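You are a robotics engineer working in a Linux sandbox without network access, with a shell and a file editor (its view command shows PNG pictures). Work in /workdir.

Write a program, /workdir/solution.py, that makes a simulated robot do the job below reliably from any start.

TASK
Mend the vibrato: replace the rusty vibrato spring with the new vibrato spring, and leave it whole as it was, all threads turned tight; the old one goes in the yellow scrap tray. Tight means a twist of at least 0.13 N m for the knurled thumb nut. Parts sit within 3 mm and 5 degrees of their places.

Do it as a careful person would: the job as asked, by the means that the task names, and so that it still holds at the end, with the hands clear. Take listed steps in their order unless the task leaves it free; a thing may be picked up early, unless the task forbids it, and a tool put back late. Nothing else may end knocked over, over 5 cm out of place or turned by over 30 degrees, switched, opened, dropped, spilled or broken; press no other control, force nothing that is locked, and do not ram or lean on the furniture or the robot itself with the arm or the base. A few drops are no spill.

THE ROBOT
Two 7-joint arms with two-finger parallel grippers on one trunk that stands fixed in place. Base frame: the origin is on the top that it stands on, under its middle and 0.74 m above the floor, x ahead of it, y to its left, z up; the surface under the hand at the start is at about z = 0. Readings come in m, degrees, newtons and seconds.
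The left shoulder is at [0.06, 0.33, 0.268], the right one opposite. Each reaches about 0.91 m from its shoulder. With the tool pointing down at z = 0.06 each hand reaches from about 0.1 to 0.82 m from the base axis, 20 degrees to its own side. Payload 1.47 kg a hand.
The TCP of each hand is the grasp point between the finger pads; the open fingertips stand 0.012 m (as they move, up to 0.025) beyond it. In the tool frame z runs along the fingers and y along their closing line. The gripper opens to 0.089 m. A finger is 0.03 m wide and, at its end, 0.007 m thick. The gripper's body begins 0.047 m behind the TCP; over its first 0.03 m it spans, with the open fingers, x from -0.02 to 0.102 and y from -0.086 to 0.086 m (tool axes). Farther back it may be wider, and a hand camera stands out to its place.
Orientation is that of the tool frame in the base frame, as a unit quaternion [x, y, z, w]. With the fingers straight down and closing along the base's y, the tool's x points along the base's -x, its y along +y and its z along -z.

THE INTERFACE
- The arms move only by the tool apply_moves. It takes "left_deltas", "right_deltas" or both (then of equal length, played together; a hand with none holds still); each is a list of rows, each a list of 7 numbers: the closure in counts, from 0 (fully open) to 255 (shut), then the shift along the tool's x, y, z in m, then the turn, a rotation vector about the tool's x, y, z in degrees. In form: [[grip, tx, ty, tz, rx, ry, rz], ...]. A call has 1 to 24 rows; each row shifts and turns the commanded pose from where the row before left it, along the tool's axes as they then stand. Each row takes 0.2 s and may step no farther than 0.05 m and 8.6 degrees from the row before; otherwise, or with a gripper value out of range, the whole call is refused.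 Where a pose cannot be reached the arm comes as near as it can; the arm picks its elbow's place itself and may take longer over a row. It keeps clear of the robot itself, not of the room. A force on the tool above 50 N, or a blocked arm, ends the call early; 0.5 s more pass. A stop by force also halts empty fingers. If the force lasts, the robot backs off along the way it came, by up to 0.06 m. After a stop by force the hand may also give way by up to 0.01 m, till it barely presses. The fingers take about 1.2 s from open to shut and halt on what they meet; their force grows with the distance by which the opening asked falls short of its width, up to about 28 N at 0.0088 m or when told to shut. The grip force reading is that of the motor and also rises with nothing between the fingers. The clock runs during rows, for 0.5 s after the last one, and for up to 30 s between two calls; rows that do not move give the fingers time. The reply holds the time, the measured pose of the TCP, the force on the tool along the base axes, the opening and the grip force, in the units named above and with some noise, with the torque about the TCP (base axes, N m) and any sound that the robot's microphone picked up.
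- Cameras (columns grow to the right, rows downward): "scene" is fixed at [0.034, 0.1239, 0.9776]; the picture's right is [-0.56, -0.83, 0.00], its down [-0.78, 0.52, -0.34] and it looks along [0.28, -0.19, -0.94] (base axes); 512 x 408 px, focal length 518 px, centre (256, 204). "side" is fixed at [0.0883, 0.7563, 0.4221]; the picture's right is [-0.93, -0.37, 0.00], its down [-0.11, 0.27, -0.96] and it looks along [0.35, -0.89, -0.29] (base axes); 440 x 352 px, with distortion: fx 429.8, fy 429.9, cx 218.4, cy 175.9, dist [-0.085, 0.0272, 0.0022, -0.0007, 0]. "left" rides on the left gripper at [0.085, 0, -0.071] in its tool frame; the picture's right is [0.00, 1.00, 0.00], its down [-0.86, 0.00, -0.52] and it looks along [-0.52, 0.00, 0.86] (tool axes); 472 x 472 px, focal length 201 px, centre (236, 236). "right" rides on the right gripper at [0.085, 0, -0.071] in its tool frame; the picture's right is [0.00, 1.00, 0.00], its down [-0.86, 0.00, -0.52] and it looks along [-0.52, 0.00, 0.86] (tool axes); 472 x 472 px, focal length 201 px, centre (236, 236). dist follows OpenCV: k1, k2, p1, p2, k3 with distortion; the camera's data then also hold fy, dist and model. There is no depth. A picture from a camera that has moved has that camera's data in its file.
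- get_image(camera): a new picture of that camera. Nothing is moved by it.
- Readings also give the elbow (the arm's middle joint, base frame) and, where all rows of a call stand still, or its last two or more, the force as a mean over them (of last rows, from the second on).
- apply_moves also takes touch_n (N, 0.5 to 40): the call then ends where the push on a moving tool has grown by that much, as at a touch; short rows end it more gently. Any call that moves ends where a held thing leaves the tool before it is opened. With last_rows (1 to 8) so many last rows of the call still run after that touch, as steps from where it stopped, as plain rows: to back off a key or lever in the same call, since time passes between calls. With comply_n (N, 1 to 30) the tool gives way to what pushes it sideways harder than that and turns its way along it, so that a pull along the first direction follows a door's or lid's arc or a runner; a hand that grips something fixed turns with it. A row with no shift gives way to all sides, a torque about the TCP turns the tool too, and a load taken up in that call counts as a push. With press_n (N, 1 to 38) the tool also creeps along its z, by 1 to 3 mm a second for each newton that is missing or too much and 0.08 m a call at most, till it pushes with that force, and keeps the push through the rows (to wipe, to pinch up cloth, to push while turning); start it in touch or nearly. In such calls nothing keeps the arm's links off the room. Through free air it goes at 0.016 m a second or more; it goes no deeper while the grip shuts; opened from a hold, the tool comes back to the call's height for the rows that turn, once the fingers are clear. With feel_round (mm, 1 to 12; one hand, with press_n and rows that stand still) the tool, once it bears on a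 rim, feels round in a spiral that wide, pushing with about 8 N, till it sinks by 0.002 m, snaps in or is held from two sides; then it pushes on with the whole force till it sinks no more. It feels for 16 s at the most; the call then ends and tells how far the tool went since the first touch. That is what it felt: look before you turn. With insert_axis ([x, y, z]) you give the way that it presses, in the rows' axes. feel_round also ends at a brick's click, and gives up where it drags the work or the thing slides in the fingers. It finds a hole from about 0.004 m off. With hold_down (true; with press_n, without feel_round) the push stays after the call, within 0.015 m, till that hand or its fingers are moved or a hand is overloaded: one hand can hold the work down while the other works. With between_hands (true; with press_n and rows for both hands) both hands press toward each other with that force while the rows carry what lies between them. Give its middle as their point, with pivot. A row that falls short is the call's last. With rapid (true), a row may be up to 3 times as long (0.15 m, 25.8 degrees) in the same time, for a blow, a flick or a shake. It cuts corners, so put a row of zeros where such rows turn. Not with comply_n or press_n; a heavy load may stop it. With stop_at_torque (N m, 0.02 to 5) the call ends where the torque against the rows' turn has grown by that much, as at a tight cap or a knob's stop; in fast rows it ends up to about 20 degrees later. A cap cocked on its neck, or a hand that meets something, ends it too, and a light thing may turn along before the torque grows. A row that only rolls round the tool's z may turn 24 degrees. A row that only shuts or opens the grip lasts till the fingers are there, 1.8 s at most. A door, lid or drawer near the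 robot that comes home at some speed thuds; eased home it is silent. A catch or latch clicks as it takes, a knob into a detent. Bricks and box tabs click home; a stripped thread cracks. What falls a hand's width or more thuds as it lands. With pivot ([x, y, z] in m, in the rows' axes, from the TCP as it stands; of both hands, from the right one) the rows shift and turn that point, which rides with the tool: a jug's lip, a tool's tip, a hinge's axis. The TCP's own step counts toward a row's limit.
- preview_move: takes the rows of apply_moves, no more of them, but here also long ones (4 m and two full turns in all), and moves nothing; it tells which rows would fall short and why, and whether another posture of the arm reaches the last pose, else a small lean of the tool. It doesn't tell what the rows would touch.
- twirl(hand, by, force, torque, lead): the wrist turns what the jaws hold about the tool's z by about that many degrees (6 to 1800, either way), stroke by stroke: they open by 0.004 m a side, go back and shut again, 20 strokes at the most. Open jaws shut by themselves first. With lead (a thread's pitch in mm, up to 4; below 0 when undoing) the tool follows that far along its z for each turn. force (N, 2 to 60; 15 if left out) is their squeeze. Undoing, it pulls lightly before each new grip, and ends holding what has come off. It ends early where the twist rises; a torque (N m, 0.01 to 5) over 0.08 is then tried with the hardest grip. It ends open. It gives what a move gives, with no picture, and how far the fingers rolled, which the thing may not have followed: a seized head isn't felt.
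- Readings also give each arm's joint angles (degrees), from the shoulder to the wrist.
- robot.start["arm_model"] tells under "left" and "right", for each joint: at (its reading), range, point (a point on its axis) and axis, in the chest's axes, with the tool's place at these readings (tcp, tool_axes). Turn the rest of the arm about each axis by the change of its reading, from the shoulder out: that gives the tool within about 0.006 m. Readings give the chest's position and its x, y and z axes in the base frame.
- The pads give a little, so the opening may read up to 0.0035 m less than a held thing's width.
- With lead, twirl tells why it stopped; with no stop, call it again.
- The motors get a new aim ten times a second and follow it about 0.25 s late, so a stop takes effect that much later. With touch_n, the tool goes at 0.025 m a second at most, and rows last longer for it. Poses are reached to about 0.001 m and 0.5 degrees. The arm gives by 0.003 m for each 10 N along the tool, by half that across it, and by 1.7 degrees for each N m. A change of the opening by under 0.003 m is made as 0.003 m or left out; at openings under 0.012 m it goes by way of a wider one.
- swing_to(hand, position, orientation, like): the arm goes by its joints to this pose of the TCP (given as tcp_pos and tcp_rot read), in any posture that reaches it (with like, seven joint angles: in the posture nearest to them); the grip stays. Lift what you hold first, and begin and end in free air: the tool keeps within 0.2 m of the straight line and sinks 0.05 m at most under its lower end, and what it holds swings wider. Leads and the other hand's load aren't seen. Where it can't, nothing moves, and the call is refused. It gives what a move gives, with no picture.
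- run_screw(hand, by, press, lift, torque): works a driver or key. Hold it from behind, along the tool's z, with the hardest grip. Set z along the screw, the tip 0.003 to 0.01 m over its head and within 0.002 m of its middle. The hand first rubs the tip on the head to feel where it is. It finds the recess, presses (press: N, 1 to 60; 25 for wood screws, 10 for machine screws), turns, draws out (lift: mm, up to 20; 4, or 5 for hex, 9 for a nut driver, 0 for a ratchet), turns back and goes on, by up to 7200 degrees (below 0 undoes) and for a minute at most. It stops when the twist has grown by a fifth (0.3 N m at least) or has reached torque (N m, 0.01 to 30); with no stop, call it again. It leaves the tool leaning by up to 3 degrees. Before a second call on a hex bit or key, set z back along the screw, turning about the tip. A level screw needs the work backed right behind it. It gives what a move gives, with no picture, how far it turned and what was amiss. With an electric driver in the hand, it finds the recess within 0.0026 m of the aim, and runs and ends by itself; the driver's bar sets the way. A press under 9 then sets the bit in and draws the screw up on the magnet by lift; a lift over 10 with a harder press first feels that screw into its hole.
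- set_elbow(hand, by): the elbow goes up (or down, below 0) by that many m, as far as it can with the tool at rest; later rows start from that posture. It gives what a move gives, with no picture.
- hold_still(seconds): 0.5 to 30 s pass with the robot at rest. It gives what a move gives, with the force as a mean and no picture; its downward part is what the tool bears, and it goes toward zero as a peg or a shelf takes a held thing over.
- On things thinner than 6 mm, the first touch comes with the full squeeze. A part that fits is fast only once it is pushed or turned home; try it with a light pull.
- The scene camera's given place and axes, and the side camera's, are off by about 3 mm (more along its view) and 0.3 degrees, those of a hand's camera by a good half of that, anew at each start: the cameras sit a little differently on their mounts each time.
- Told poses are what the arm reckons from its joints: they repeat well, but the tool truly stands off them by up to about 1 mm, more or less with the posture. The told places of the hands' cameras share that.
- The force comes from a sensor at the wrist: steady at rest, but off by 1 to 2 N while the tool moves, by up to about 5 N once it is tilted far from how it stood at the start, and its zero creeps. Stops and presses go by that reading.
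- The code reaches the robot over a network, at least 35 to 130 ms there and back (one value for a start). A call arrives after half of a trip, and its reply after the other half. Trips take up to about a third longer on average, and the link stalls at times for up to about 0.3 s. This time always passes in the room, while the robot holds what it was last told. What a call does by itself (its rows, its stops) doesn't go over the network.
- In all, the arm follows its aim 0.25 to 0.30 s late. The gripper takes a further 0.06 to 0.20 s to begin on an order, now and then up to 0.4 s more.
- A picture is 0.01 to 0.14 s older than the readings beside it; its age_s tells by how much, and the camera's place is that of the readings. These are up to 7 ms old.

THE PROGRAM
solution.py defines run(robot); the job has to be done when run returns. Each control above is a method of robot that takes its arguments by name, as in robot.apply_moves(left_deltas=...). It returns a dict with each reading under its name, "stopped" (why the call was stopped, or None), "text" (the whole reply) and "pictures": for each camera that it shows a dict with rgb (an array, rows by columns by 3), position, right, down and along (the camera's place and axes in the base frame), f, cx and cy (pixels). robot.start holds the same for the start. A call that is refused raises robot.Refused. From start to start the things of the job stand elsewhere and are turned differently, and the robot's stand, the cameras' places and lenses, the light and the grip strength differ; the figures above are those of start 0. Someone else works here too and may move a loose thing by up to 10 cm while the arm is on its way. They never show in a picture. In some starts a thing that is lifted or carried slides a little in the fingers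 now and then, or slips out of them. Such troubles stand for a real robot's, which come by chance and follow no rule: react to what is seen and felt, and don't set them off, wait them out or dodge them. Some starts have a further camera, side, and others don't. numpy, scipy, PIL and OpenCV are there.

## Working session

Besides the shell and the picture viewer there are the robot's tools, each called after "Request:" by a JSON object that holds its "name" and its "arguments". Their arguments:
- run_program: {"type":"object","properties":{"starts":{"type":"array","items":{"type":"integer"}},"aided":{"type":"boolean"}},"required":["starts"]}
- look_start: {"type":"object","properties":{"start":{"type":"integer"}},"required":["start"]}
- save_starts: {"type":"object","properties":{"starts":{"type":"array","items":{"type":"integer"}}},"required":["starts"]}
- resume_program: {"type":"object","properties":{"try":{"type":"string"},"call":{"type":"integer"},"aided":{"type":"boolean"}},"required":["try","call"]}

Start 0 reads:
time_s: 0.0
left_tcp_pos: [0.3812, 0.0862, 0.3505]
left_tcp_rot: [0.0, 1.0, 0.0, 0.0]
left_contact_force: [0.0, 0.0, 0.0]
left_ft_torque: [0.0, 0.0, 0.0]
left_opening: 0.0888
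left_finger_force: 0.1
left_joint angles: [47.7, -14.6, -9.0, 111.9, -2.3, 82.6, -140.7]
left_elbow: [0.05, 0.353, 0.565]
right_tcp_pos: [0.4146, -0.2058, 0.2991]
right_tcp_rot: [0.0, 1.0, 0.0, 0.0]
right_contact_force: [0.0, 0.0, 0.0]
right_ft_torque: [0.0, 0.0, 0.0]
right_opening: 0.0888
right_finger_force: 0.0
right_joint angles: [80.2, -33.3, -47.8, 124.2, -24.4, 80.5, -138.1]
right_elbow: [0.0758, -0.466, 0.532]
chest position: [-0.0, 0.0, 0.2679]
chest axes: [[1.0, 0.0004, 0.0], [-0.0004, 1.0, 0.0], [0.0, 0.0, 1.0]]
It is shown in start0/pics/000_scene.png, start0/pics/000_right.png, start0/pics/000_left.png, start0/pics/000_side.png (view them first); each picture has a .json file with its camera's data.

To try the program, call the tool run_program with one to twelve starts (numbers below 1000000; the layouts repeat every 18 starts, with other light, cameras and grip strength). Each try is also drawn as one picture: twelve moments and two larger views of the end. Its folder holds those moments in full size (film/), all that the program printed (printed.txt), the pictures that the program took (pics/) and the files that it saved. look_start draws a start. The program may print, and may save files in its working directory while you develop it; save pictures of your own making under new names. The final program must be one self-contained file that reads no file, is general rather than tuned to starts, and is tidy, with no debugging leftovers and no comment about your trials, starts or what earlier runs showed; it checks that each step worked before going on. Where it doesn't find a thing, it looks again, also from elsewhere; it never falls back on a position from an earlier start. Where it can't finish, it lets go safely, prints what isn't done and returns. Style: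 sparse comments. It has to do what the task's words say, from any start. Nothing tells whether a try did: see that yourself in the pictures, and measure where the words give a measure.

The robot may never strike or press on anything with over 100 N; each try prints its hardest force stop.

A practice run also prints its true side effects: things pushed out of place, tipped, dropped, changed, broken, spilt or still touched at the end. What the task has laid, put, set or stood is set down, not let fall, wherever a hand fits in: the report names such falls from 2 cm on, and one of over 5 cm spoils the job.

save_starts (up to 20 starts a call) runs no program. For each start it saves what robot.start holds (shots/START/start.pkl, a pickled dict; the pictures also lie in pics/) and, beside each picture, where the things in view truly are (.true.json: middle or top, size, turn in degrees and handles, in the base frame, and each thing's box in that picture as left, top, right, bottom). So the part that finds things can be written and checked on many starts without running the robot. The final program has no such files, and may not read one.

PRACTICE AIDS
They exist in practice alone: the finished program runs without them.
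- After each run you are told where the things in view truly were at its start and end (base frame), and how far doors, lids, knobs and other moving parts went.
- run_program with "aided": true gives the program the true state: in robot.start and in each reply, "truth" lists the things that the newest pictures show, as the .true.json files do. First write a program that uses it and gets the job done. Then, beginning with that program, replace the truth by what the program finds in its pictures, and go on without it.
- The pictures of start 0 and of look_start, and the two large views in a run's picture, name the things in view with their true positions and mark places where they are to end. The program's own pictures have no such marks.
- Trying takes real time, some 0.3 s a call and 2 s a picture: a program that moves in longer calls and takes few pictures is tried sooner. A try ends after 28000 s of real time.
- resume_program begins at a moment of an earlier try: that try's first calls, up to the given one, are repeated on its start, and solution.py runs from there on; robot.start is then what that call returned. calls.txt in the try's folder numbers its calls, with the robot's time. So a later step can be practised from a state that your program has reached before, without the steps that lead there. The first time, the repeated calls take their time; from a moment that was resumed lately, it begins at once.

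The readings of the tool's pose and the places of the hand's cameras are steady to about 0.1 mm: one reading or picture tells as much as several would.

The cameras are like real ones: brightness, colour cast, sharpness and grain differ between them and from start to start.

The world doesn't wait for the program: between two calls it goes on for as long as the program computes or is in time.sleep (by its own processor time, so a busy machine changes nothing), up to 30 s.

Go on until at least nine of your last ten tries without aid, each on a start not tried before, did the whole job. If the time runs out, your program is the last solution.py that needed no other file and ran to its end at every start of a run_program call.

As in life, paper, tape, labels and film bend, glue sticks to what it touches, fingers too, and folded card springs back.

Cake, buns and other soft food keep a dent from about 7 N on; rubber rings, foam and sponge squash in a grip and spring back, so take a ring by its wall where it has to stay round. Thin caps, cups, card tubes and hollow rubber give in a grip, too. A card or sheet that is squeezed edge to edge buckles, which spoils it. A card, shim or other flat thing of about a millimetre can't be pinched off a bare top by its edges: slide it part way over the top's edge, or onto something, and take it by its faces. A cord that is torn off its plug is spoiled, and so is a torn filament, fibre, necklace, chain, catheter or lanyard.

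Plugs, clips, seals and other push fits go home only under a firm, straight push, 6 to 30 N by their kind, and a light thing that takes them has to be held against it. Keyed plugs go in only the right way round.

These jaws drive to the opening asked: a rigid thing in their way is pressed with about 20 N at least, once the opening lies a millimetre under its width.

```bash
cd /workdir; ls -laR . | head -50; for f in start0/pics/*.json; do echo $f; cat $f; echo; done
```

```text
.:
total 16
drwxr-xr-x  4 agent agent 4096 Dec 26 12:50 .
drwxr-xr-x 22 root  root  4096 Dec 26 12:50 ..
drwxr-xr-x  2 agent agent 4096 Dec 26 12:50 pics
drwxr-xr-x  3 agent agent 4096 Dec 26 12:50 start0

./pics:
total 8
drwxr-xr-x 2 agent agent 4096 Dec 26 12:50 .
drwxr-xr-x 4 agent agent 4096 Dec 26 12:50 ..

./start0:
total 12
drwxr-xr-x 3 agent agent 4096 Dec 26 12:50 .
drwxr-xr-x 4 agent agent 4096 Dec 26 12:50 ..
drwxr-xr-x 2 agent agent 4096 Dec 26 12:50 pics

./start0/pics:
total 1192
drwxr-xr-x 2 agent agent   4096 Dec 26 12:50 .
drwxr-xr-x 3 agent agent   4096 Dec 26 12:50 ..
-rw-r--r-- 1 agent agent    196 Jan  1  1970 000_left.json
-rw-r--r-- 1 agent agent 319077 Jan  1  1970 000_left.png
-rw-r--r-- 1 agent agent    198 Jan  1  1970 000_right.json
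-rw-r--r-- 1 agent agent 316177 Jan  1  1970 000_right.png
-rw-r--r-- 1 agent agent    198 Jan  1  1970 000_scene.json
-rw-r--r-- 1 agent agent 306982 Jan  1  1970 000_scene.png
-rw-r--r-- 1 agent agent    277 Jan  1  1970 000_side.json
-rw-r--r-- 1 agent agent 247531 Jan  1  1970 000_side.png
start0/pics/000_left.json
{"position": [0.2973, 0.087, 0.4211], "right": [0.0009, 1.0, -0.0003], "down": [0.8572, -0.0006, 0.5151], "along": [0.5151, -0.0007, -0.8572], "f": 200.8, "cx": 236.0, "cy": 236.0, "age_s": 0.024}
start0/pics/000_right.json
{"position": [0.3293, -0.2064, 0.3689], "right": [0.0021, 1.0, -0.0002], "down": [0.8568, -0.0017, 0.5157], "along": [0.5157, -0.0013, -0.8568], "f": 200.8, "cx": 236.0, "cy": 236.0, "age_s": 0.034}
start0/pics/000_scene.json
{"position": [0.034, 0.1239, 0.9776], "right": [-0.5582, -0.8297, 0.0], "down": [-0.7798, 0.5247, -0.3416], "along": [0.2834, -0.1907, -0.9398], "f": 518.2, "cx": 256.0, "cy": 204.0, "age_s": 0.089}
start0/pics/000_side.json
{"position": [0.0883, 0.7563, 0.4221], "right": [-0.9294, -0.3691, 0.0], "down": [-0.1065, 0.2681, -0.9575], "along": [0.3534, -0.8899, -0.2885], "f": 429.8, "cx": 218.4, "cy": 175.9, "fy": 429.9, "dist": [-0.085, 0.0272, 0.0022, -0.0007, 0], "model": "radial", "age_s": 0.063}
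```

View /workdir/start0/pics/000_scene.png

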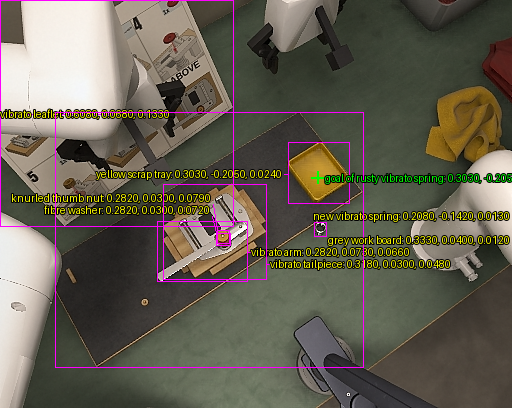

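View /workdir/start0/pics/000_right.png

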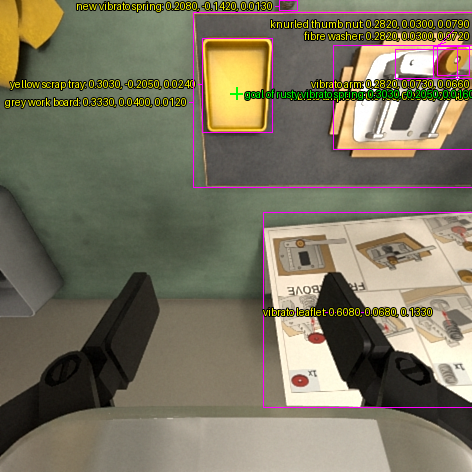

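View /workdir/start0/pics/000_left.png

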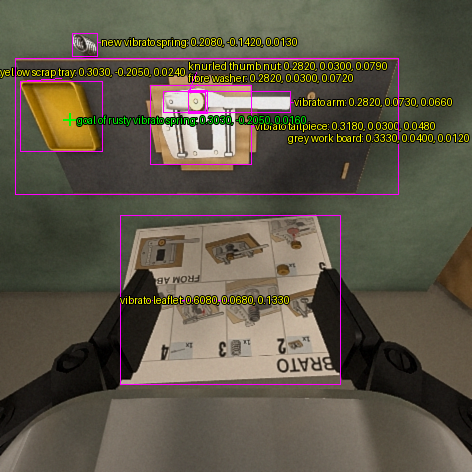

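View /workdir/start0/pics/000_side.png

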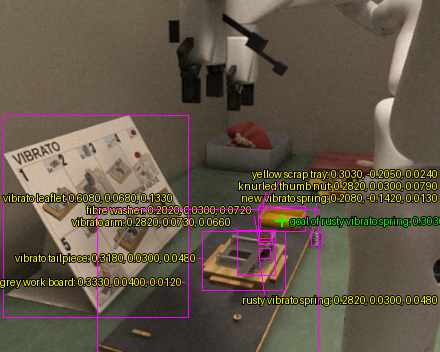

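Request:
{"name": "save_starts", "arguments": {"starts": [0,1,2,3,4,5,6,7,8,9,10,11,12,13,14,15,16,17]}}

```text
shots/0: start.pkl, pics/000_scene.true.json, pics/000_right.true.json, pics/000_left.true.json, pics/000_side.true.json
shots/1: start.pkl, pics/000_scene.true.json, pics/000_right.true.json, pics/000_left.true.json, pics/000_side.true.json
shots/2: start.pkl, pics/000_scene.true.json, pics/000_right.true.json, pics/000_left.true.json, pics/000_side.true.json
shots/3: start.pkl, pics/000_scene.true.json, pics/000_right.true.json, pics/000_left.true.json, pics/000_side.true.json
shots/4: start.pkl, pics/000_scene.true.json, pics/000_right.true.json, pics/000_left.true.json, pics/000_side.true.json
shots/5: start.pkl, pics/000_scene.true.json, pics/000_right.true.json, pics/000_left.true.json, pics/000_side.true.json
shots/6: start.pkl, pics/000_scene.true.json, pics/000_right.true.json, pics/000_left.true.json, pics/000_side.true.json
shots/7: start.pkl, pics/000_scene.true.json, pics/000_right.true.json, pics/000_left.true.json, pics/000_side.true.json
shots/8: start.pkl, pics/000_scene.true.json, pics/000_right.true.json, pics/000_left.true.json, pics/000_side.true.json
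shots/9: start.pkl, pics/000_scene.true.json, pics/000_right.true.json, pics/000_left.true.json, pics/000_side.true.json
shots/10: start.pkl, pics/000_scene.true.json, pics/000_right.true.json, pics/000_left.true.json, pics/000_side.true.json
shots/11: start.pkl, pics/000_scene.true.json, pics/000_right.true.json, pics/000_left.true.json, pics/000_side.true.json
shots/12: start.pkl, pics/000_scene.true.json, pics/000_right.true.json, pics/000_left.true.json, pics/000_side.true.json
shots/13: start.pkl, pics/000_scene.true.json, pics/000_right.true.json, pics/000_left.true.json, pics/000_side.true.json
shots/14: start.pkl, pics/000_scene.true.json, pics/000_right.true.json, pics/000_left.true.json, pics/000_side.true.json
shots/15: start.pkl, pics/000_scene.true.json, pics/000_right.true.json, pics/000_left.true.json, pics/000_side.true.json
shots/16: start.pkl, pics/000_scene.true.json, pics/000_right.true.json, pics/000_left.true.json, pics/000_side.true.json
shots/17: start.pkl, pics/000_scene.true.json, pics/000_right.true.json, pics/000_left.true.json, pics/000_side.true.json
```

```bash
cd /workdir; ls -R shots/0 shots/5; for c in scene left side; do python3 -m json.tool --compact shots/0/pics/000_$c.true.json; done; python3 -c "
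import pickle
d=pickle.load(open('shots/0/start.pkl','rb'))
for k,v in d.items():
    if k=='pictures':
        for c,p in v.items(): print(c,{a:(b if a!='rgb' else b.shape) for a,b in p.items()})
    else: print(k,v)
"; nproc; free -g; python3 -c "import cv2,scipy,numpy;print(cv2.__version__,scipy.__version__,numpy.__version__)"; pip list 2>/dev/null
```

```text
shots/0:
pics
start.pkl

shots/0/pics:
000_left.json
000_left.png
000_left.true.json
000_right.json
000_right.png
000_right.true.json
000_scene.json
000_scene.png
000_scene.true.json
000_side.json
000_side.png
000_side.true.json

shots/5:
pics
start.pkl

shots/5/pics:
000_left.json
000_left.png
000_left.true.json
000_right.json
000_right.png
000_right.true.json
000_scene.json
000_scene.png
000_scene.true.json
000_side.json
000_side.png
000_side.true.json
{"time_s":0.0,"things":[{"name":"new vibrato spring","centre":[0.208,-0.142,0.013],"size":[0.022,0.022,0.025],"yaw":-145.0,"tilt":0,"foot_top_z":[0.0,0.025],"box":[314,222,326,236]},{"name":"vibrato arm","centre":[0.282,0.073,0.066],"size":[0.184,0.022,0.01],"yaw":-90.0,"tilt":0,"foot_top_z":[0.061,0.071],"box":[157,221,247,281]},{"name":"fibre washer","centre":[0.282,0.03,0.072],"size":[0.027,0.026,0.003],"yaw":-90.0,"tilt":0,"foot_top_z":[0.071,0.074],"box":[216,233,230,245]},{"name":"knurled thumb nut","centre":[0.282,0.03,0.079],"size":[0.022,0.021,0.011],"yaw":-90.0,"tilt":0,"foot_top_z":[0.074,0.085],"box":[217,230,229,243]},{"name":"rusty vibrato spring","centre":[0.282,0.03,0.048],"size":[0.022,0.022,0.025],"yaw":-90.0,"tilt":0,"foot_top_z":[0.036,0.061]},{"name":"scrap tray","top":[0.303,-0.205,0.016],"size":[0.079,0.094],"yaw":-90.0},{"name":"yellow scrap tray","centre":[0.303,-0.205,0.024],"size":[0.085,0.1,0.024],"yaw":-90.0,"tilt":0,"foot_top_z":[0.012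,0.036],"box":[288,142,349,203]},{"name":"vibrato tailpiece","centre":[0.318,0.03,0.048],"size":[0.16,0.12,0.072],"yaw":-90.0,"tilt":0,"foot_top_z":[0.012,0.084],"box":[163,184,266,279]},{"name":"vibrato leaflet","centre":[0.608,0.068,0.133],"size":[0.42,0.193,0.265],"yaw":-85.0,"tilt":0,"foot_top_z":[0.0,0.265],"box":[0,0,233,226]},{"name":"grey work board","centre":[0.333,0.04,0.012],"size":[0.6,0.22,0.024],"yaw":-90.0,"tilt":0,"foot_top_z":[0.0,0.024],"box":[55,112,363,367]}]}
{"time_s":0.0,"things":[{"name":"new vibrato spring","centre":[0.208,-0.142,0.013],"size":[0.022,0.022,0.025],"yaw":-145.0,"tilt":0,"foot_top_z":[0.0,0.025],"box":[72,33,97,56]},{"name":"vibrato arm","centre":[0.282,0.073,0.066],"size":[0.184,0.022,0.01],"yaw":-90.0,"tilt":0,"foot_top_z":[0.061,0.071],"box":[163,91,290,112]},{"name":"fibre washer","centre":[0.282,0.03,0.072],"size":[0.027,0.026,0.003],"yaw":-90.0,"tilt":0,"foot_top_z":[0.071,0.074],"box":[188,90,207,113]},{"name":"knurled thumb nut","centre":[0.282,0.03,0.079],"size":[0.022,0.021,0.011],"yaw":-90.0,"tilt":0,"foot_top_z":[0.074,0.085],"box":[188,92,205,111]},{"name":"rusty vibrato spring","centre":[0.282,0.03,0.048],"size":[0.022,0.022,0.025],"yaw":-90.0,"tilt":0,"foot_top_z":[0.036,0.061]},{"name":"scrap tray","top":[0.303,-0.205,0.016],"size":[0.079,0.094],"yaw":-90.0},{"name":"yellow scrap tray","centre":[0.303,-0.205,0.024],"size":[0.085,0.1,0.024],"yaw":-90.0,"tilt":0,"foot_top_z":[0.012,0.036],"box":[20,81,102,151]},{"name":"vibrato tailpiece","centre":[0.318,0.03,0.048],"size":[0.16,0.12,0.072],"yaw":-90.0,"tilt":0,"foot_top_z":[0.012,0.084],"box":[150,85,251,164]},{"name":"vibrato leaflet","centre":[0.608,0.068,0.133],"size":[0.42,0.193,0.265],"yaw":-85.0,"tilt":0,"foot_top_z":[0.0,0.265],"box":[120,215,340,384]},{"name":"grey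 work board","centre":[0.333,0.04,0.012],"size":[0.6,0.22,0.024],"yaw":-90.0,"tilt":0,"foot_top_z":[0.0,0.024],"box":[15,58,398,194]}]}
{"time_s":0.0,"things":[{"name":"new vibrato spring","centre":[0.208,-0.142,0.013],"size":[0.022,0.022,0.025],"yaw":-145.0,"tilt":0,"foot_top_z":[0.0,0.025],"box":[311,232,322,245]},{"name":"vibrato arm","centre":[0.282,0.073,0.066],"size":[0.184,0.022,0.01],"yaw":-90.0,"tilt":0,"foot_top_z":[0.061,0.071],"box":[237,230,275,275]},{"name":"fibre washer","centre":[0.282,0.03,0.072],"size":[0.027,0.026,0.003],"yaw":-90.0,"tilt":0,"foot_top_z":[0.071,0.074],"box":[258,238,272,244]},{"name":"knurled thumb nut","centre":[0.282,0.03,0.079],"size":[0.022,0.021,0.011],"yaw":-90.0,"tilt":0,"foot_top_z":[0.074,0.085],"box":[259,231,271,241]},{"name":"rusty vibrato spring","centre":[0.282,0.03,0.048],"size":[0.022,0.022,0.025],"yaw":-90.0,"tilt":0,"foot_top_z":[0.036,0.061],"box":[259,248,270,258]},{"name":"scrap tray","top":[0.303,-0.205,0.016],"size":[0.079,0.094],"yaw":-90.0},{"name":"yellow scrap tray","centre":[0.303,-0.205,0.024],"size":[0.085,0.1,0.024],"yaw":-90.0,"tilt":0,"foot_top_z":[0.012,0.036],"box":[258,206,305,231]},{"name":"vibrato tailpiece","centre":[0.318,0.03,0.048],"size":[0.16,0.12,0.072],"yaw":-90.0,"tilt":0,"foot_top_z":[0.012,0.084],"box":[202,231,285,290]},{"name":"vibrato leaflet","centre":[0.608,0.068,0.133],"size":[0.42,0.193,0.265],"yaw":-85.0,"tilt":0,"foot_top_z":[0.0,0.265],"box":[3,115,188,317]},{"name":"grey work board","centre":[0.333,0.04,0.012],"size":[0.6,0.22,0.024],"yaw":-90.0,"tilt":0,"foot_top_z":[0.0,0.024],"box":[97,209,318,358]}]}
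stopped None
text time_s: 0.0
left_tcp_pos: [0.3812, 0.0862, 0.3505]
left_tcp_rot: [0.0, 1.0, 0.0, 0.0]
left_contact_force: [0.0, 0.0, 0.0]
left_ft_torque: [0.0, 0.0, 0.0]
left_opening: 0.0888
left_finger_force: 0.1
left_joint angles: [47.7, -14.6, -9.0, 111.9, -2.3, 82.6, -140.7]
left_elbow: [0.05, 0.353, 0.565]
right_tcp_pos: [0.4146, -0.2058, 0.2991]
right_tcp_rot: [0.0, 1.0, 0.0, 0.0]
right_contact_force: [0.0, 0.0, 0.0]
right_ft_torque: [0.0, 0.0, 0.0]
right_opening: 0.0888
right_finger_force: 0.0
right_joint angles: [80.2, -33.3, -47.8, 124.2, -24.4, 80.5, -138.1]
right_elbow: [0.0758, -0.466, 0.532]
chest position: [-0.0, 0.0, 0.2679]
chest axes: [[1.0, 0.0004, 0.0], [-0.0004, 1.0, 0.0], [0.0, 0.0, 1.0]]
time_s 0.0
left_tcp_pos [0.3812, 0.0862, 0.3505]
left_tcp_rot [0.0, 1.0, 0.0, 0.0]
left_contact_force [0.0, 0.0, 0.0]
left_ft_torque [0.0, 0.0, 0.0]
left_opening 0.0888
left_finger_force 0.1
left_joint angles [47.7, -14.6, -9.0, 111.9, -2.3, 82.6, -140.7]
left_elbow [0.05, 0.353, 0.565]
right_tcp_pos [0.4146, -0.2058, 0.2991]
right_tcp_rot [0.0, 1.0, 0.0, 0.0]
right_contact_force [0.0, 0.0, 0.0]
right_ft_torque [0.0, 0.0, 0.0]
right_opening 0.0888
right_finger_force 0.0
right_joint angles [80.2, -33.3, -47.8, 124.2, -24.4, 80.5, -138.1]
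right_elbow [0.0758, -0.466, 0.532]
chest position [-0.0, 0.0, 0.2679]
chest axes [[1.0, 0.0004, 0.0], [-0.0004, 1.0, 0.0], [0.0, 0.0, 1.0]]
scene {'position': array([0.034 , 0.1239, 0.9776]), 'right': array([-0.5582, -0.8297,  0.    ]), 'down': array([-0.7798,  0.5247, -0.3416]), 'along': array([ 0.2834, -0.1907, -0.9398]), 'f': 518.2, 'cx': 256.0, 'cy': 204.0, 'age_s': 0.089, 'rgb': (408, 512, 3)}
right {'position': array([ 0.3293, -0.2064,  0.3689]), 'right': array([ 2.1e-03,  1.0e+00, -2.0e-04]), 'down': array([ 0.8568, -0.0017,  0.5157]), 'along': array([ 0.5157, -0.0013, -0.8568]), 'f': 200.8, 'cx': 236.0, 'cy': 236.0, 'age_s': 0.034, 'rgb': (472, 472, 3)}
left {'position': array([0.2973, 0.087 , 0.4211]), 'right': array([ 9.e-04,  1.e+00, -3.e-04]), 'down': array([ 8.572e-01, -6.000e-04,  5.151e-01]), 'along': array([ 5.151e-01, -7.000e-04, -8.572e-01]), 'f': 200.8, 'cx': 236.0, 'cy': 236.0, 'age_s': 0.024, 'rgb': (472, 472, 3)}
side {'position': array([0.0883, 0.7563, 0.4221]), 'right': array([-0.9294, -0.3691,  0.    ]), 'down': array([-0.1065,  0.2681, -0.9575]), 'along': array([ 0.3534, -0.8899, -0.2885]), 'f': 429.8, 'cx': 218.4, 'cy': 175.9, 'fy': 429.9, 'dist': array([-0.085 ,  0.0272,  0.0022, -0.0007,  0.    ]), 'model': 'radial', 'age_s': 0.063, 'rgb': (352, 440, 3)}
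arm_model {'left': {'at': [47.71, -14.63, -9.02, 111.86, -2.27, 82.63, -140.73], 'range': [[-175.0, 175.0], [-116.0, 118.0], [-175.0, 175.0], [-3.0, 181.0], [-175.0, 175.0], [-95.0, 178.0], [-175.0, 175.0]], 'point': [[0.06, 0.33, 0.0], [0.06, 0.33, 0.0], [0.0102, 0.3848, 0.2835], [0.05, 0.3532, 0.2966], [0.3227, 0.1343, 0.3294], [0.3227, 0.1343, 0.3294], [0.3814, 0.0862, 0.2323]], 'axis': [[0.0, 0.0, -1.0], [0.7397, 0.6729, 0.0], [0.17, -0.1869, -0.9676], [0.6285, 0.7768, -0.0396], [-0.7677, 0.6277, 0.1287], [0.633, 0.7742, -0.0003], [0.0004, 0.0, 1.0]], 'slides': [False, False, False, False, False, False, False], 'tcp': [0.3814, 0.0862, 0.0825], 'tool_axes': [[-1.0, 0.0001, 0.0004], [0.0001, 1.0, 0.0], [-0.0004, 0.0, -1.0]]}, 'right': {'at': [80.22, -33.33, -47.78, 124.17, -24.35, 80.54, -138.12], 'range': [[-175.0, 175.0], [-116.0, 118.0], [-175.0, 175.0], [-3.0, 181.0], [-175.0, 175.0], [-95.0, 178.0], [-175.0, 175.0]], 'point': [[0.06, -0.33, 0.0], [0.06, -0.33, 0.0], [0.0327, -0.4886, 0.2449], [0.076, -0.4662, 0.2642], [0.3577, -0.257, 0.2778], [0.3577, -0.257, 0.2778], [0.4144, -0.2063, 0.1808]], 'axis': [[0.0, 0.0, 1.0], [-0.9855, 0.1698, 0.0], [-0.0933, -0.5414, 0.8356], [-0.5571, 0.7239, 0.4069], [0.7351, 0.6578, -0.1639], [-0.6668, 0.7452, 0.0001], [0.0002, 0.0004, -1.0]], 'slides': [False, False, False, False, False, False, False], 'tcp': [0.4144, -0.2062, 0.031], 'tool_axes': [[-1.0, 0.0011, -0.0002], [0.0011, 1.0, 0.0004], [0.0002, 0.0004, -1.0]]}}
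2
               total        used        free      shared  buff/cache   available
Mem:               3           0           3           0           0           3
Swap:              0           0           0
4.12.0 1.16.1 2.3.5
```

```bash
cd /workdir; cat > tab.py <<'E'
import json,glob,pickle
for s in range(18):
    T={}
    for f in glob.glob(f'shots/{s}/pics/*.true.json'):
        for t in json.load(open(f))['things']: T[t['name']]=t
    d=pickle.load(open(f'shots/{s}/start.pkl','rb'))
    print('---',s,list(d['pictures']),d['left_tcp_pos'],d['right_tcp_pos'],d['chest position'])
    for n,t in T.items():
        print('   ',n,t.get('centre',t.get('top')),t['size'],t['yaw'],t.get('tilt'),t.get('foot_top_z'))
E
python3 tab.py
python3 -c "
from PIL import Image
for cam in ['scene','left']:
  ims=[Image.open(f'shots/{s}/pics/000_{cam}.png') for s in range(18)]
  for k in range(2):
    W=Image.new('RGB',(520*3,480*3))
    for i in range(9): W.paste(ims[k*9+i],(i%3*520,i//3*480))
    W.save(f'm_{cam}{k}.png')
"
```

```text
--- 0 ['scene', 'right', 'left', 'side'] [0.3812, 0.0862, 0.3505] [0.4146, -0.2058, 0.2991] [-0.0, 0.0, 0.2679]
    new vibrato spring [0.208, -0.142, 0.013] [0.022, 0.022, 0.025] -145.0 0 [0.0, 0.025]
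    vibrato arm [0.282, 0.073, 0.066] [0.184, 0.022, 0.01] -90.0 0 [0.061, 0.071]
    fibre washer [0.282, 0.03, 0.072] [0.027, 0.026, 0.003] -90.0 0 [0.071, 0.074]
    knurled thumb nut [0.282, 0.03, 0.079] [0.022, 0.021, 0.011] -90.0 0 [0.074, 0.085]
    rusty vibrato spring [0.282, 0.03, 0.048] [0.022, 0.022, 0.025] -90.0 0 [0.036, 0.061]
    scrap tray [0.303, -0.205, 0.016] [0.079, 0.094] -90.0 None None
    yellow scrap tray [0.303, -0.205, 0.024] [0.085, 0.1, 0.024] -90.0 0 [0.012, 0.036]
    vibrato tailpiece [0.318, 0.03, 0.048] [0.16, 0.12, 0.072] -90.0 0 [0.012, 0.084]
    vibrato leaflet [0.608, 0.068, 0.133] [0.42, 0.193, 0.265] -85.0 0 [0.0, 0.265]
    grey work board [0.333, 0.04, 0.012] [0.6, 0.22, 0.024] -90.0 0 [0.0, 0.024]
--- 1 ['scene', 'right', 'left', 'side'] [0.4402, 0.1437, 0.261] [0.4025, -0.2277, 0.2789] [-0.0001, 0.0003, 0.268]
    new vibrato spring [0.126, -0.115, 0.013] [0.022, 0.022, 0.025] -8.0 0 [0.0, 0.025]
    vibrato arm [0.232, 0.073, 0.066] [0.184, 0.022, 0.01] -90.0 0 [0.061, 0.071]
    fibre washer [0.232, 0.03, 0.072] [0.027, 0.026, 0.003] -90.0 0 [0.071, 0.074]
    knurled thumb nut [0.232, 0.03, 0.079] [0.022, 0.021, 0.011] -90.0 0 [0.074, 0.085]
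    rusty vibrato spring [0.232, 0.03, 0.048] [0.022, 0.022, 0.025] -90.0 0 [0.036, 0.061]
    scrap tray [0.253, -0.205, 0.016] [0.079, 0.094] -90.0 None None
    vibrato leaflet [0.568, 0.077, 0.133] [0.42, 0.193, 0.265] -89.0 0 [0.0, 0.265]
    yellow scrap tray [0.253, -0.205, 0.024] [0.085, 0.1, 0.024] -90.0 0 [0.012, 0.036]
    vibrato tailpiece [0.268, 0.03, 0.048] [0.16, 0.12, 0.072] -90.0 0 [0.012, 0.084]
    grey work board [0.283, 0.04, 0.012] [0.6, 0.22, 0.024] -90.0 0 [0.0, 0.024]
--- 2 ['scene', 'right', 'left', 'side'] [0.4244, 0.1843, 0.3006] [0.4342, -0.1604, 0.288] [0.0001, -0.0, 0.268]
    new vibrato spring [0.296, -0.081, 0.025] [0.022, 0.022, 0.025] -116.0 0 [0.012, 0.037]
    vibrato arm [0.282, 0.123, 0.066] [0.184, 0.022, 0.01] -90.0 0 [0.061, 0.071]
    fibre washer [0.282, 0.08, 0.072] [0.027, 0.026, 0.003] -90.0 0 [0.071, 0.074]
    knurled thumb nut [0.282, 0.08, 0.079] [0.022, 0.021, 0.011] -90.0 0 [0.074, 0.085]
    rusty vibrato spring [0.282, 0.08, 0.048] [0.022, 0.022, 0.025] -90.0 0 [0.036, 0.061]
    scrap tray [0.303, -0.155, 0.016] [0.079, 0.094] -90.0 None None
    vibrato leaflet [0.623, 0.118, 0.133] [0.42, 0.193, 0.265] -91.0 0 [0.0, 0.265]
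    yellow scrap tray [0.303, -0.155, 0.024] [0.085, 0.1, 0.024] -90.0 0 [0.012, 0.036]
    vibrato tailpiece [0.318, 0.08, 0.048] [0.16, 0.12, 0.072] -90.0 0 [0.012, 0.084]
    grey work board [0.333, 0.09, 0.012] [0.6, 0.22, 0.024] -90.0 0 [0.0, 0.024]
--- 3 ['scene', 'right', 'left', 'side'] [0.4626, 0.0112, 0.3204] [0.3411, -0.313, 0.3412] [-0.0001, 0.0001, 0.268]
    new vibrato spring [0.236, -0.175, 0.025] [0.022, 0.022, 0.025] 178.0 0 [0.012, 0.037]
    vibrato arm [0.232, 0.023, 0.066] [0.184, 0.022, 0.01] -90.0 0 [0.061, 0.071]
    fibre washer [0.232, -0.02, 0.072] [0.027, 0.026, 0.003] -90.0 0 [0.071, 0.074]
    knurled thumb nut [0.232, -0.02, 0.079] [0.022, 0.021, 0.011] -90.0 0 [0.074, 0.085]
    rusty vibrato spring [0.232, -0.02, 0.048] [0.022, 0.022, 0.025] -90.0 0 [0.036, 0.061]
    scrap tray [0.253, -0.255, 0.016] [0.079, 0.094] -90.0 None None
    vibrato leaflet [0.555, 0.027, 0.133] [0.42, 0.193, 0.265] -90.0 0 [0.0, 0.265]
    yellow scrap tray [0.253, -0.255, 0.024] [0.085, 0.1, 0.024] -90.0 0 [0.012, 0.036]
    vibrato tailpiece [0.268, -0.02, 0.048] [0.16, 0.12, 0.072] -90.0 0 [0.012, 0.084]
    grey work board [0.283, -0.01, 0.012] [0.6, 0.22, 0.024] -90.0 0 [0.0, 0.024]
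--- 4 ['scene', 'right', 'left', 'side'] [0.4569, 0.0744, 0.2581] [0.4071, -0.2725, 0.3377] [-0.0001, -0.0001, 0.268]
    new vibrato spring [0.086, -0.164, 0.013] [0.022, 0.022, 0.025] -6.0 0 [0.0, 0.025]
    vibrato arm [0.182, 0.073, 0.066] [0.184, 0.022, 0.01] -90.0 0 [0.061, 0.071]
    fibre washer [0.182, 0.03, 0.072] [0.027, 0.026, 0.003] -90.0 0 [0.071, 0.074]
    knurled thumb nut [0.182, 0.03, 0.079] [0.022, 0.021, 0.011] -90.0 0 [0.074, 0.085]
    rusty vibrato spring [0.182, 0.03, 0.048] [0.022, 0.022, 0.025] -90.0 0 [0.036, 0.061]
    scrap tray [0.203, -0.205, 0.016] [0.079, 0.094] -90.0 None None
    vibrato leaflet [0.521, -0.041, 0.133] [0.42, 0.193, 0.265] -91.0 0 [0.0, 0.265]
    vibrato tailpiece [0.218, 0.03, 0.048] [0.16, 0.12, 0.072] -90.0 0 [0.012, 0.084]
    grey work board [0.233, 0.04, 0.012] [0.6, 0.22, 0.024] -90.0 0 [0.0, 0.024]
    yellow scrap tray [0.203, -0.205, 0.024] [0.085, 0.1, 0.024] -90.0 0 [0.012, 0.036]
--- 5 ['scene', 'right', 'left', 'side'] [0.4169, 0.2011, 0.2967] [0.382, -0.0864, 0.3342] [-0.0, 0.0001, 0.2679]
    new vibrato spring [0.336, -0.076, 0.025] [0.022, 0.022, 0.025] 45.0 0 [0.012, 0.037]
    vibrato arm [0.282, 0.123, 0.066] [0.184, 0.022, 0.01] -90.0 0 [0.061, 0.071]
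    fibre washer [0.282, 0.08, 0.072] [0.027, 0.026, 0.003] -90.0 0 [0.071, 0.074]
    knurled thumb nut [0.282, 0.08, 0.079] [0.022, 0.021, 0.011] -90.0 0 [0.074, 0.085]
    rusty vibrato spring [0.282, 0.08, 0.048] [0.022, 0.022, 0.025] -90.0 0 [0.036, 0.061]
    scrap tray [0.303, -0.155, 0.016] [0.079, 0.094] -90.0 None None
    vibrato leaflet [0.609, 0.093, 0.133] [0.42, 0.193, 0.265] -86.0 0 [0.0, 0.265]
    vibrato tailpiece [0.318, 0.08, 0.048] [0.16, 0.12, 0.072] -90.0 0 [0.012, 0.084]
    grey work board [0.333, 0.09, 0.012] [0.6, 0.22, 0.024] -90.0 0 [0.0, 0.024]
    yellow scrap tray [0.303, -0.155, 0.024] [0.085, 0.1, 0.024] -90.0 0 [0.012, 0.036]
--- 6 ['scene', 'right', 'left', 'side'] [0.3697, 0.1302, 0.3534] [0.4214, -0.2663, 0.3183] [0.0, -0.0002, 0.2679]
    new vibrato spring [0.21, -0.14, 0.013] [0.022, 0.022, 0.025] 62.0 0 [0.0, 0.025]
    vibrato arm [0.282, 0.073, 0.066] [0.184, 0.022, 0.01] -90.0 0 [0.061, 0.071]
    fibre washer [0.282, 0.03, 0.072] [0.027, 0.026, 0.003] -90.0 0 [0.071, 0.074]
    knurled thumb nut [0.282, 0.03, 0.079] [0.022, 0.021, 0.011] -90.0 0 [0.074, 0.085]
    rusty vibrato spring [0.282, 0.03, 0.048] [0.022, 0.022, 0.025] -90.0 0 [0.036, 0.061]
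    scrap tray [0.303, -0.205, 0.016] [0.079, 0.094] -90.0 None None
    yellow scrap tray [0.303, -0.205, 0.024] [0.085, 0.1, 0.024] -90.0 0 [0.012, 0.036]
    vibrato tailpiece [0.318, 0.03, 0.048] [0.16, 0.12, 0.072] -90.0 0 [0.012, 0.084]
    vibrato leaflet [0.605, 0.07, 0.133] [0.42, 0.193, 0.265] -94.0 0 [0.0, 0.265]
    grey work board [0.333, 0.04, 0.012] [0.6, 0.22, 0.024] -90.0 0 [0.0, 0.024]
--- 7 ['scene', 'right', 'left', 'side'] [0.4103, 0.2147, 0.2734] [0.3818, -0.0868, 0.3329] [-0.0, -0.0001, 0.2679]
    new vibrato spring [0.178, -0.085, 0.013] [0.022, 0.022, 0.025] -14.0 0 [0.0, 0.025]
    vibrato arm [0.282, 0.123, 0.066] [0.184, 0.022, 0.01] -90.0 0 [0.061, 0.071]
    fibre washer [0.282, 0.08, 0.072] [0.027, 0.026, 0.003] -90.0 0 [0.071, 0.074]
    knurled thumb nut [0.282, 0.08, 0.079] [0.022, 0.021, 0.011] -90.0 0 [0.074, 0.085]
    rusty vibrato spring [0.282, 0.08, 0.048] [0.022, 0.022, 0.025] -90.0 0 [0.036, 0.061]
    scrap tray [0.303, -0.155, 0.016] [0.079, 0.094] -90.0 None None
    vibrato tailpiece [0.318, 0.08, 0.048] [0.16, 0.12, 0.072] -90.0 0 [0.012, 0.084]
    vibrato leaflet [0.608, 0.081, 0.133] [0.42, 0.193, 0.265] -85.0 0 [0.0, 0.265]
    grey work board [0.333, 0.09, 0.012] [0.6, 0.22, 0.024] -90.0 0 [0.0, 0.024]
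    yellow scrap tray [0.303, -0.155, 0.024] [0.085, 0.1, 0.024] -90.0 0 [0.012, 0.036]
--- 8 ['scene', 'right', 'left', 'side'] [0.3444, 0.1863, 0.3559] [0.4421, -0.1366, 0.2796] [-0.0001, -0.0001, 0.2679]
    new vibrato spring [0.259, -0.066, 0.025] [0.022, 0.022, 0.025] -64.0 0 [0.012, 0.037]
    vibrato arm [0.282, 0.123, 0.066] [0.184, 0.022, 0.01] -90.0 0 [0.061, 0.071]
    fibre washer [0.282, 0.08, 0.072] [0.027, 0.026, 0.003] -90.0 0 [0.071, 0.074]
    knurled thumb nut [0.282, 0.08, 0.079] [0.022, 0.021, 0.011] -90.0 0 [0.074, 0.085]
    rusty vibrato spring [0.282, 0.08, 0.048] [0.022, 0.022, 0.025] -90.0 0 [0.036, 0.061]
    scrap tray [0.264, -0.16, 0.016] [0.079, 0.094] -37.0 None None
    vibrato leaflet [0.615, -0.026, 0.133] [0.42, 0.193, 0.265] -88.0 0 [0.0, 0.265]
    yellow scrap tray [0.264, -0.16, 0.024] [0.085, 0.1, 0.024] -37.0 0 [0.012, 0.036]
    vibrato tailpiece [0.318, 0.08, 0.048] [0.16, 0.12, 0.072] -90.0 0 [0.012, 0.084]
    grey work board [0.333, 0.09, 0.012] [0.6, 0.22, 0.024] -90.0 0 [0.0, 0.024]
--- 9 ['scene', 'right', 'left', 'side'] [0.3344, 0.2041, 0.3655] [0.4467, -0.1215, 0.26] [-0.0, -0.0, 0.2679]
    new vibrato spring [0.202, -0.096, 0.013] [0.022, 0.022, 0.025] 15.0 0 [0.0, 0.025]
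    vibrato arm [0.282, 0.123, 0.066] [0.184, 0.022, 0.01] -90.0 0 [0.061, 0.071]
    fibre washer [0.282, 0.08, 0.072] [0.027, 0.026, 0.003] -90.0 0 [0.071, 0.074]
    knurled thumb nut [0.282, 0.08, 0.079] [0.022, 0.021, 0.011] -90.0 0 [0.074, 0.085]
    rusty vibrato spring [0.282, 0.08, 0.048] [0.022, 0.022, 0.025] -90.0 0 [0.036, 0.061]
    scrap tray [0.315, -0.151, 0.016] [0.079, 0.094] -77.0 None None
    vibrato leaflet [0.609, 0.009, 0.133] [0.42, 0.193, 0.265] -95.0 0 [0.0, 0.265]
    yellow scrap tray [0.315, -0.151, 0.024] [0.085, 0.1, 0.024] -77.0 0 [0.012, 0.036]
    vibrato tailpiece [0.318, 0.08, 0.048] [0.16, 0.12, 0.072] -90.0 0 [0.012, 0.084]
    grey work board [0.333, 0.09, 0.012] [0.6, 0.22, 0.024] -90.0 0 [0.0, 0.024]
--- 10 ['scene', 'right', 'left', 'side'] [0.4119, 0.2102, 0.3066] [0.3572, -0.1592, 0.3213] [-0.0001, -0.0, 0.268]
    new vibrato spring [0.193, -0.119, 0.011] [0.022, 0.022, 0.025] 90.0 90 [-0.003, 0.024]
    vibrato arm [0.282, 0.123, 0.066] [0.184, 0.022, 0.01] -90.0 0 [0.061, 0.071]
    fibre washer [0.282, 0.08, 0.072] [0.027, 0.026, 0.003] -90.0 0 [0.071, 0.074]
    knurled thumb nut [0.282, 0.08, 0.079] [0.022, 0.021, 0.011] -90.0 0 [0.074, 0.085]
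    rusty vibrato spring [0.282, 0.08, 0.048] [0.022, 0.022, 0.025] -90.0 0 [0.036, 0.061]
    scrap tray [0.303, -0.155, 0.016] [0.079, 0.094] -90.0 None None
    vibrato leaflet [0.612, 0.127, 0.133] [0.42, 0.193, 0.265] -91.0 0 [0.0, 0.265]
    yellow scrap tray [0.303, -0.155, 0.024] [0.085, 0.1, 0.024] -90.0 0 [0.012, 0.036]
    vibrato tailpiece [0.318, 0.08, 0.048] [0.16, 0.12, 0.072] -90.0 0 [0.012, 0.084]
    grey work board [0.333, 0.09, 0.012] [0.6, 0.22, 0.024] -90.0 0 [0.0, 0.024]
--- 11 ['scene', 'right', 'left', 'side'] [0.4482, 0.2738, 0.3246] [0.3598, -0.1545, 0.3393] [-0.0, 0.0001, 0.2679]
    new vibrato spring [0.211, -0.093, 0.013] [0.022, 0.022, 0.025] -34.0 0 [0.0, 0.025]
    vibrato arm [0.282, 0.123, 0.066] [0.184, 0.022, 0.01] -90.0 0 [0.061, 0.071]
    fibre washer [0.282, 0.08, 0.072] [0.027, 0.026, 0.003] -90.0 0 [0.071, 0.074]
    knurled thumb nut [0.282, 0.08, 0.079] [0.022, 0.021, 0.011] -90.0 0 [0.074, 0.085]
    rusty vibrato spring [0.282, 0.08, 0.048] [0.022, 0.022, 0.025] -90.0 0 [0.036, 0.061]
    scrap tray [0.303, -0.155, 0.016] [0.079, 0.094] -90.0 None None
    vibrato leaflet [0.602, 0.119, 0.133] [0.42, 0.193, 0.265] -81.0 0 [0.0, 0.265]
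    yellow scrap tray [0.303, -0.155, 0.024] [0.085, 0.1, 0.024] -90.0 0 [0.012, 0.036]
    vibrato tailpiece [0.318, 0.08, 0.048] [0.16, 0.12, 0.072] -90.0 0 [0.012, 0.084]
    grey work board [0.333, 0.09, 0.012] [0.6, 0.22, 0.024] -90.0 0 [0.0, 0.024]
--- 12 ['scene', 'right', 'left', 'side'] [0.4084, 0.2174, 0.3258] [0.3788, -0.0998, 0.3383] [-0.0001, 0.0002, 0.268]
    new vibrato spring [0.194, -0.117, 0.013] [0.022, 0.022, 0.025] -28.0 0 [0.0, 0.025]
    vibrato arm [0.282, 0.123, 0.066] [0.184, 0.022, 0.01] -90.0 0 [0.061, 0.071]
    fibre washer [0.282, 0.08, 0.072] [0.027, 0.026, 0.003] -90.0 0 [0.071, 0.074]
    knurled thumb nut [0.282, 0.08, 0.079] [0.022, 0.021, 0.011] -90.0 0 [0.074, 0.085]
    rusty vibrato spring [0.282, 0.08, 0.048] [0.022, 0.022, 0.025] -90.0 0 [0.036, 0.061]
    scrap tray [0.303, -0.155, 0.016] [0.079, 0.094] -90.0 None None
    yellow scrap tray [0.303, -0.155, 0.024] [0.085, 0.1, 0.024] -90.0 0 [0.012, 0.036]
    vibrato leaflet [0.616, 0.095, 0.133] [0.42, 0.193, 0.265] -89.0 0 [0.0, 0.265]
    vibrato tailpiece [0.318, 0.08, 0.048] [0.16, 0.12, 0.072] -90.0 0 [0.012, 0.084]
    grey work board [0.333, 0.09, 0.012] [0.6, 0.22, 0.024] -90.0 0 [0.0, 0.024]
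--- 13 ['scene', 'right', 'left', 'side'] [0.3448, 0.1851, 0.3446] [0.3658, -0.1386, 0.3313] [-0.0001, -0.0001, 0.2681]
    new vibrato spring [0.233, -0.084, 0.025] [0.022, 0.022, 0.025] -43.0 0 [0.012, 0.037]
    vibrato arm [0.282, 0.123, 0.066] [0.184, 0.022, 0.01] -90.0 0 [0.061, 0.071]
    fibre washer [0.282, 0.08, 0.072] [0.027, 0.026, 0.003] -90.0 0 [0.071, 0.074]
    knurled thumb nut [0.282, 0.08, 0.079] [0.022, 0.021, 0.011] -90.0 0 [0.074, 0.085]
    rusty vibrato spring [0.282, 0.08, 0.048] [0.022, 0.022, 0.025] -90.0 0 [0.036, 0.061]
    scrap tray [0.303, -0.155, 0.016] [0.079, 0.094] -90.0 None None
    yellow scrap tray [0.303, -0.155, 0.024] [0.085, 0.1, 0.024] -90.0 0 [0.012, 0.036]
    vibrato tailpiece [0.318, 0.08, 0.048] [0.16, 0.12, 0.072] -90.0 0 [0.012, 0.084]
    grey work board [0.333, 0.09, 0.012] [0.6, 0.22, 0.024] -90.0 0 [0.0, 0.024]
    vibrato leaflet [0.603, -0.011, 0.133] [0.42, 0.193, 0.265] -88.0 0 [0.0, 0.265]
--- 14 ['scene', 'right', 'left', 'side'] [0.3814, 0.0889, 0.3606] [0.4005, -0.3457, 0.3078] [0.0, 0.0, 0.268]
    new vibrato spring [0.334, -0.171, 0.025] [0.022, 0.022, 0.025] 41.0 0 [0.012, 0.037]
    vibrato arm [0.282, 0.023, 0.066] [0.184, 0.022, 0.01] -90.0 0 [0.061, 0.071]
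    fibre washer [0.282, -0.02, 0.072] [0.027, 0.026, 0.003] -90.0 0 [0.071, 0.074]
    knurled thumb nut [0.282, -0.02, 0.079] [0.022, 0.021, 0.011] -90.0 0 [0.074, 0.085]
    rusty vibrato spring [0.282, -0.02, 0.048] [0.022, 0.022, 0.025] -90.0 0 [0.036, 0.061]
    scrap tray [0.303, -0.255, 0.016] [0.079, 0.094] -90.0 None None
    yellow scrap tray [0.303, -0.255, 0.024] [0.085, 0.1, 0.024] -90.0 0 [0.012, 0.036]
    vibrato tailpiece [0.318, -0.02, 0.048] [0.16, 0.12, 0.072] -90.0 0 [0.012, 0.084]
    vibrato leaflet [0.615, 0.024, 0.133] [0.42, 0.193, 0.265] -91.0 0 [0.0, 0.265]
    grey work board [0.333, -0.01, 0.012] [0.6, 0.22, 0.024] -90.0 0 [0.0, 0.024]Traceback (most recent call last):
  File "/workdir/tab.py", line 9, in <module>
    print('   ',n,t.get('centre',t.get('top')),t['size'],t['yaw'],t.get('tilt'),t.get('foot_top_z'))
                                               ~^^^^^^^^
KeyError: 'size'
```

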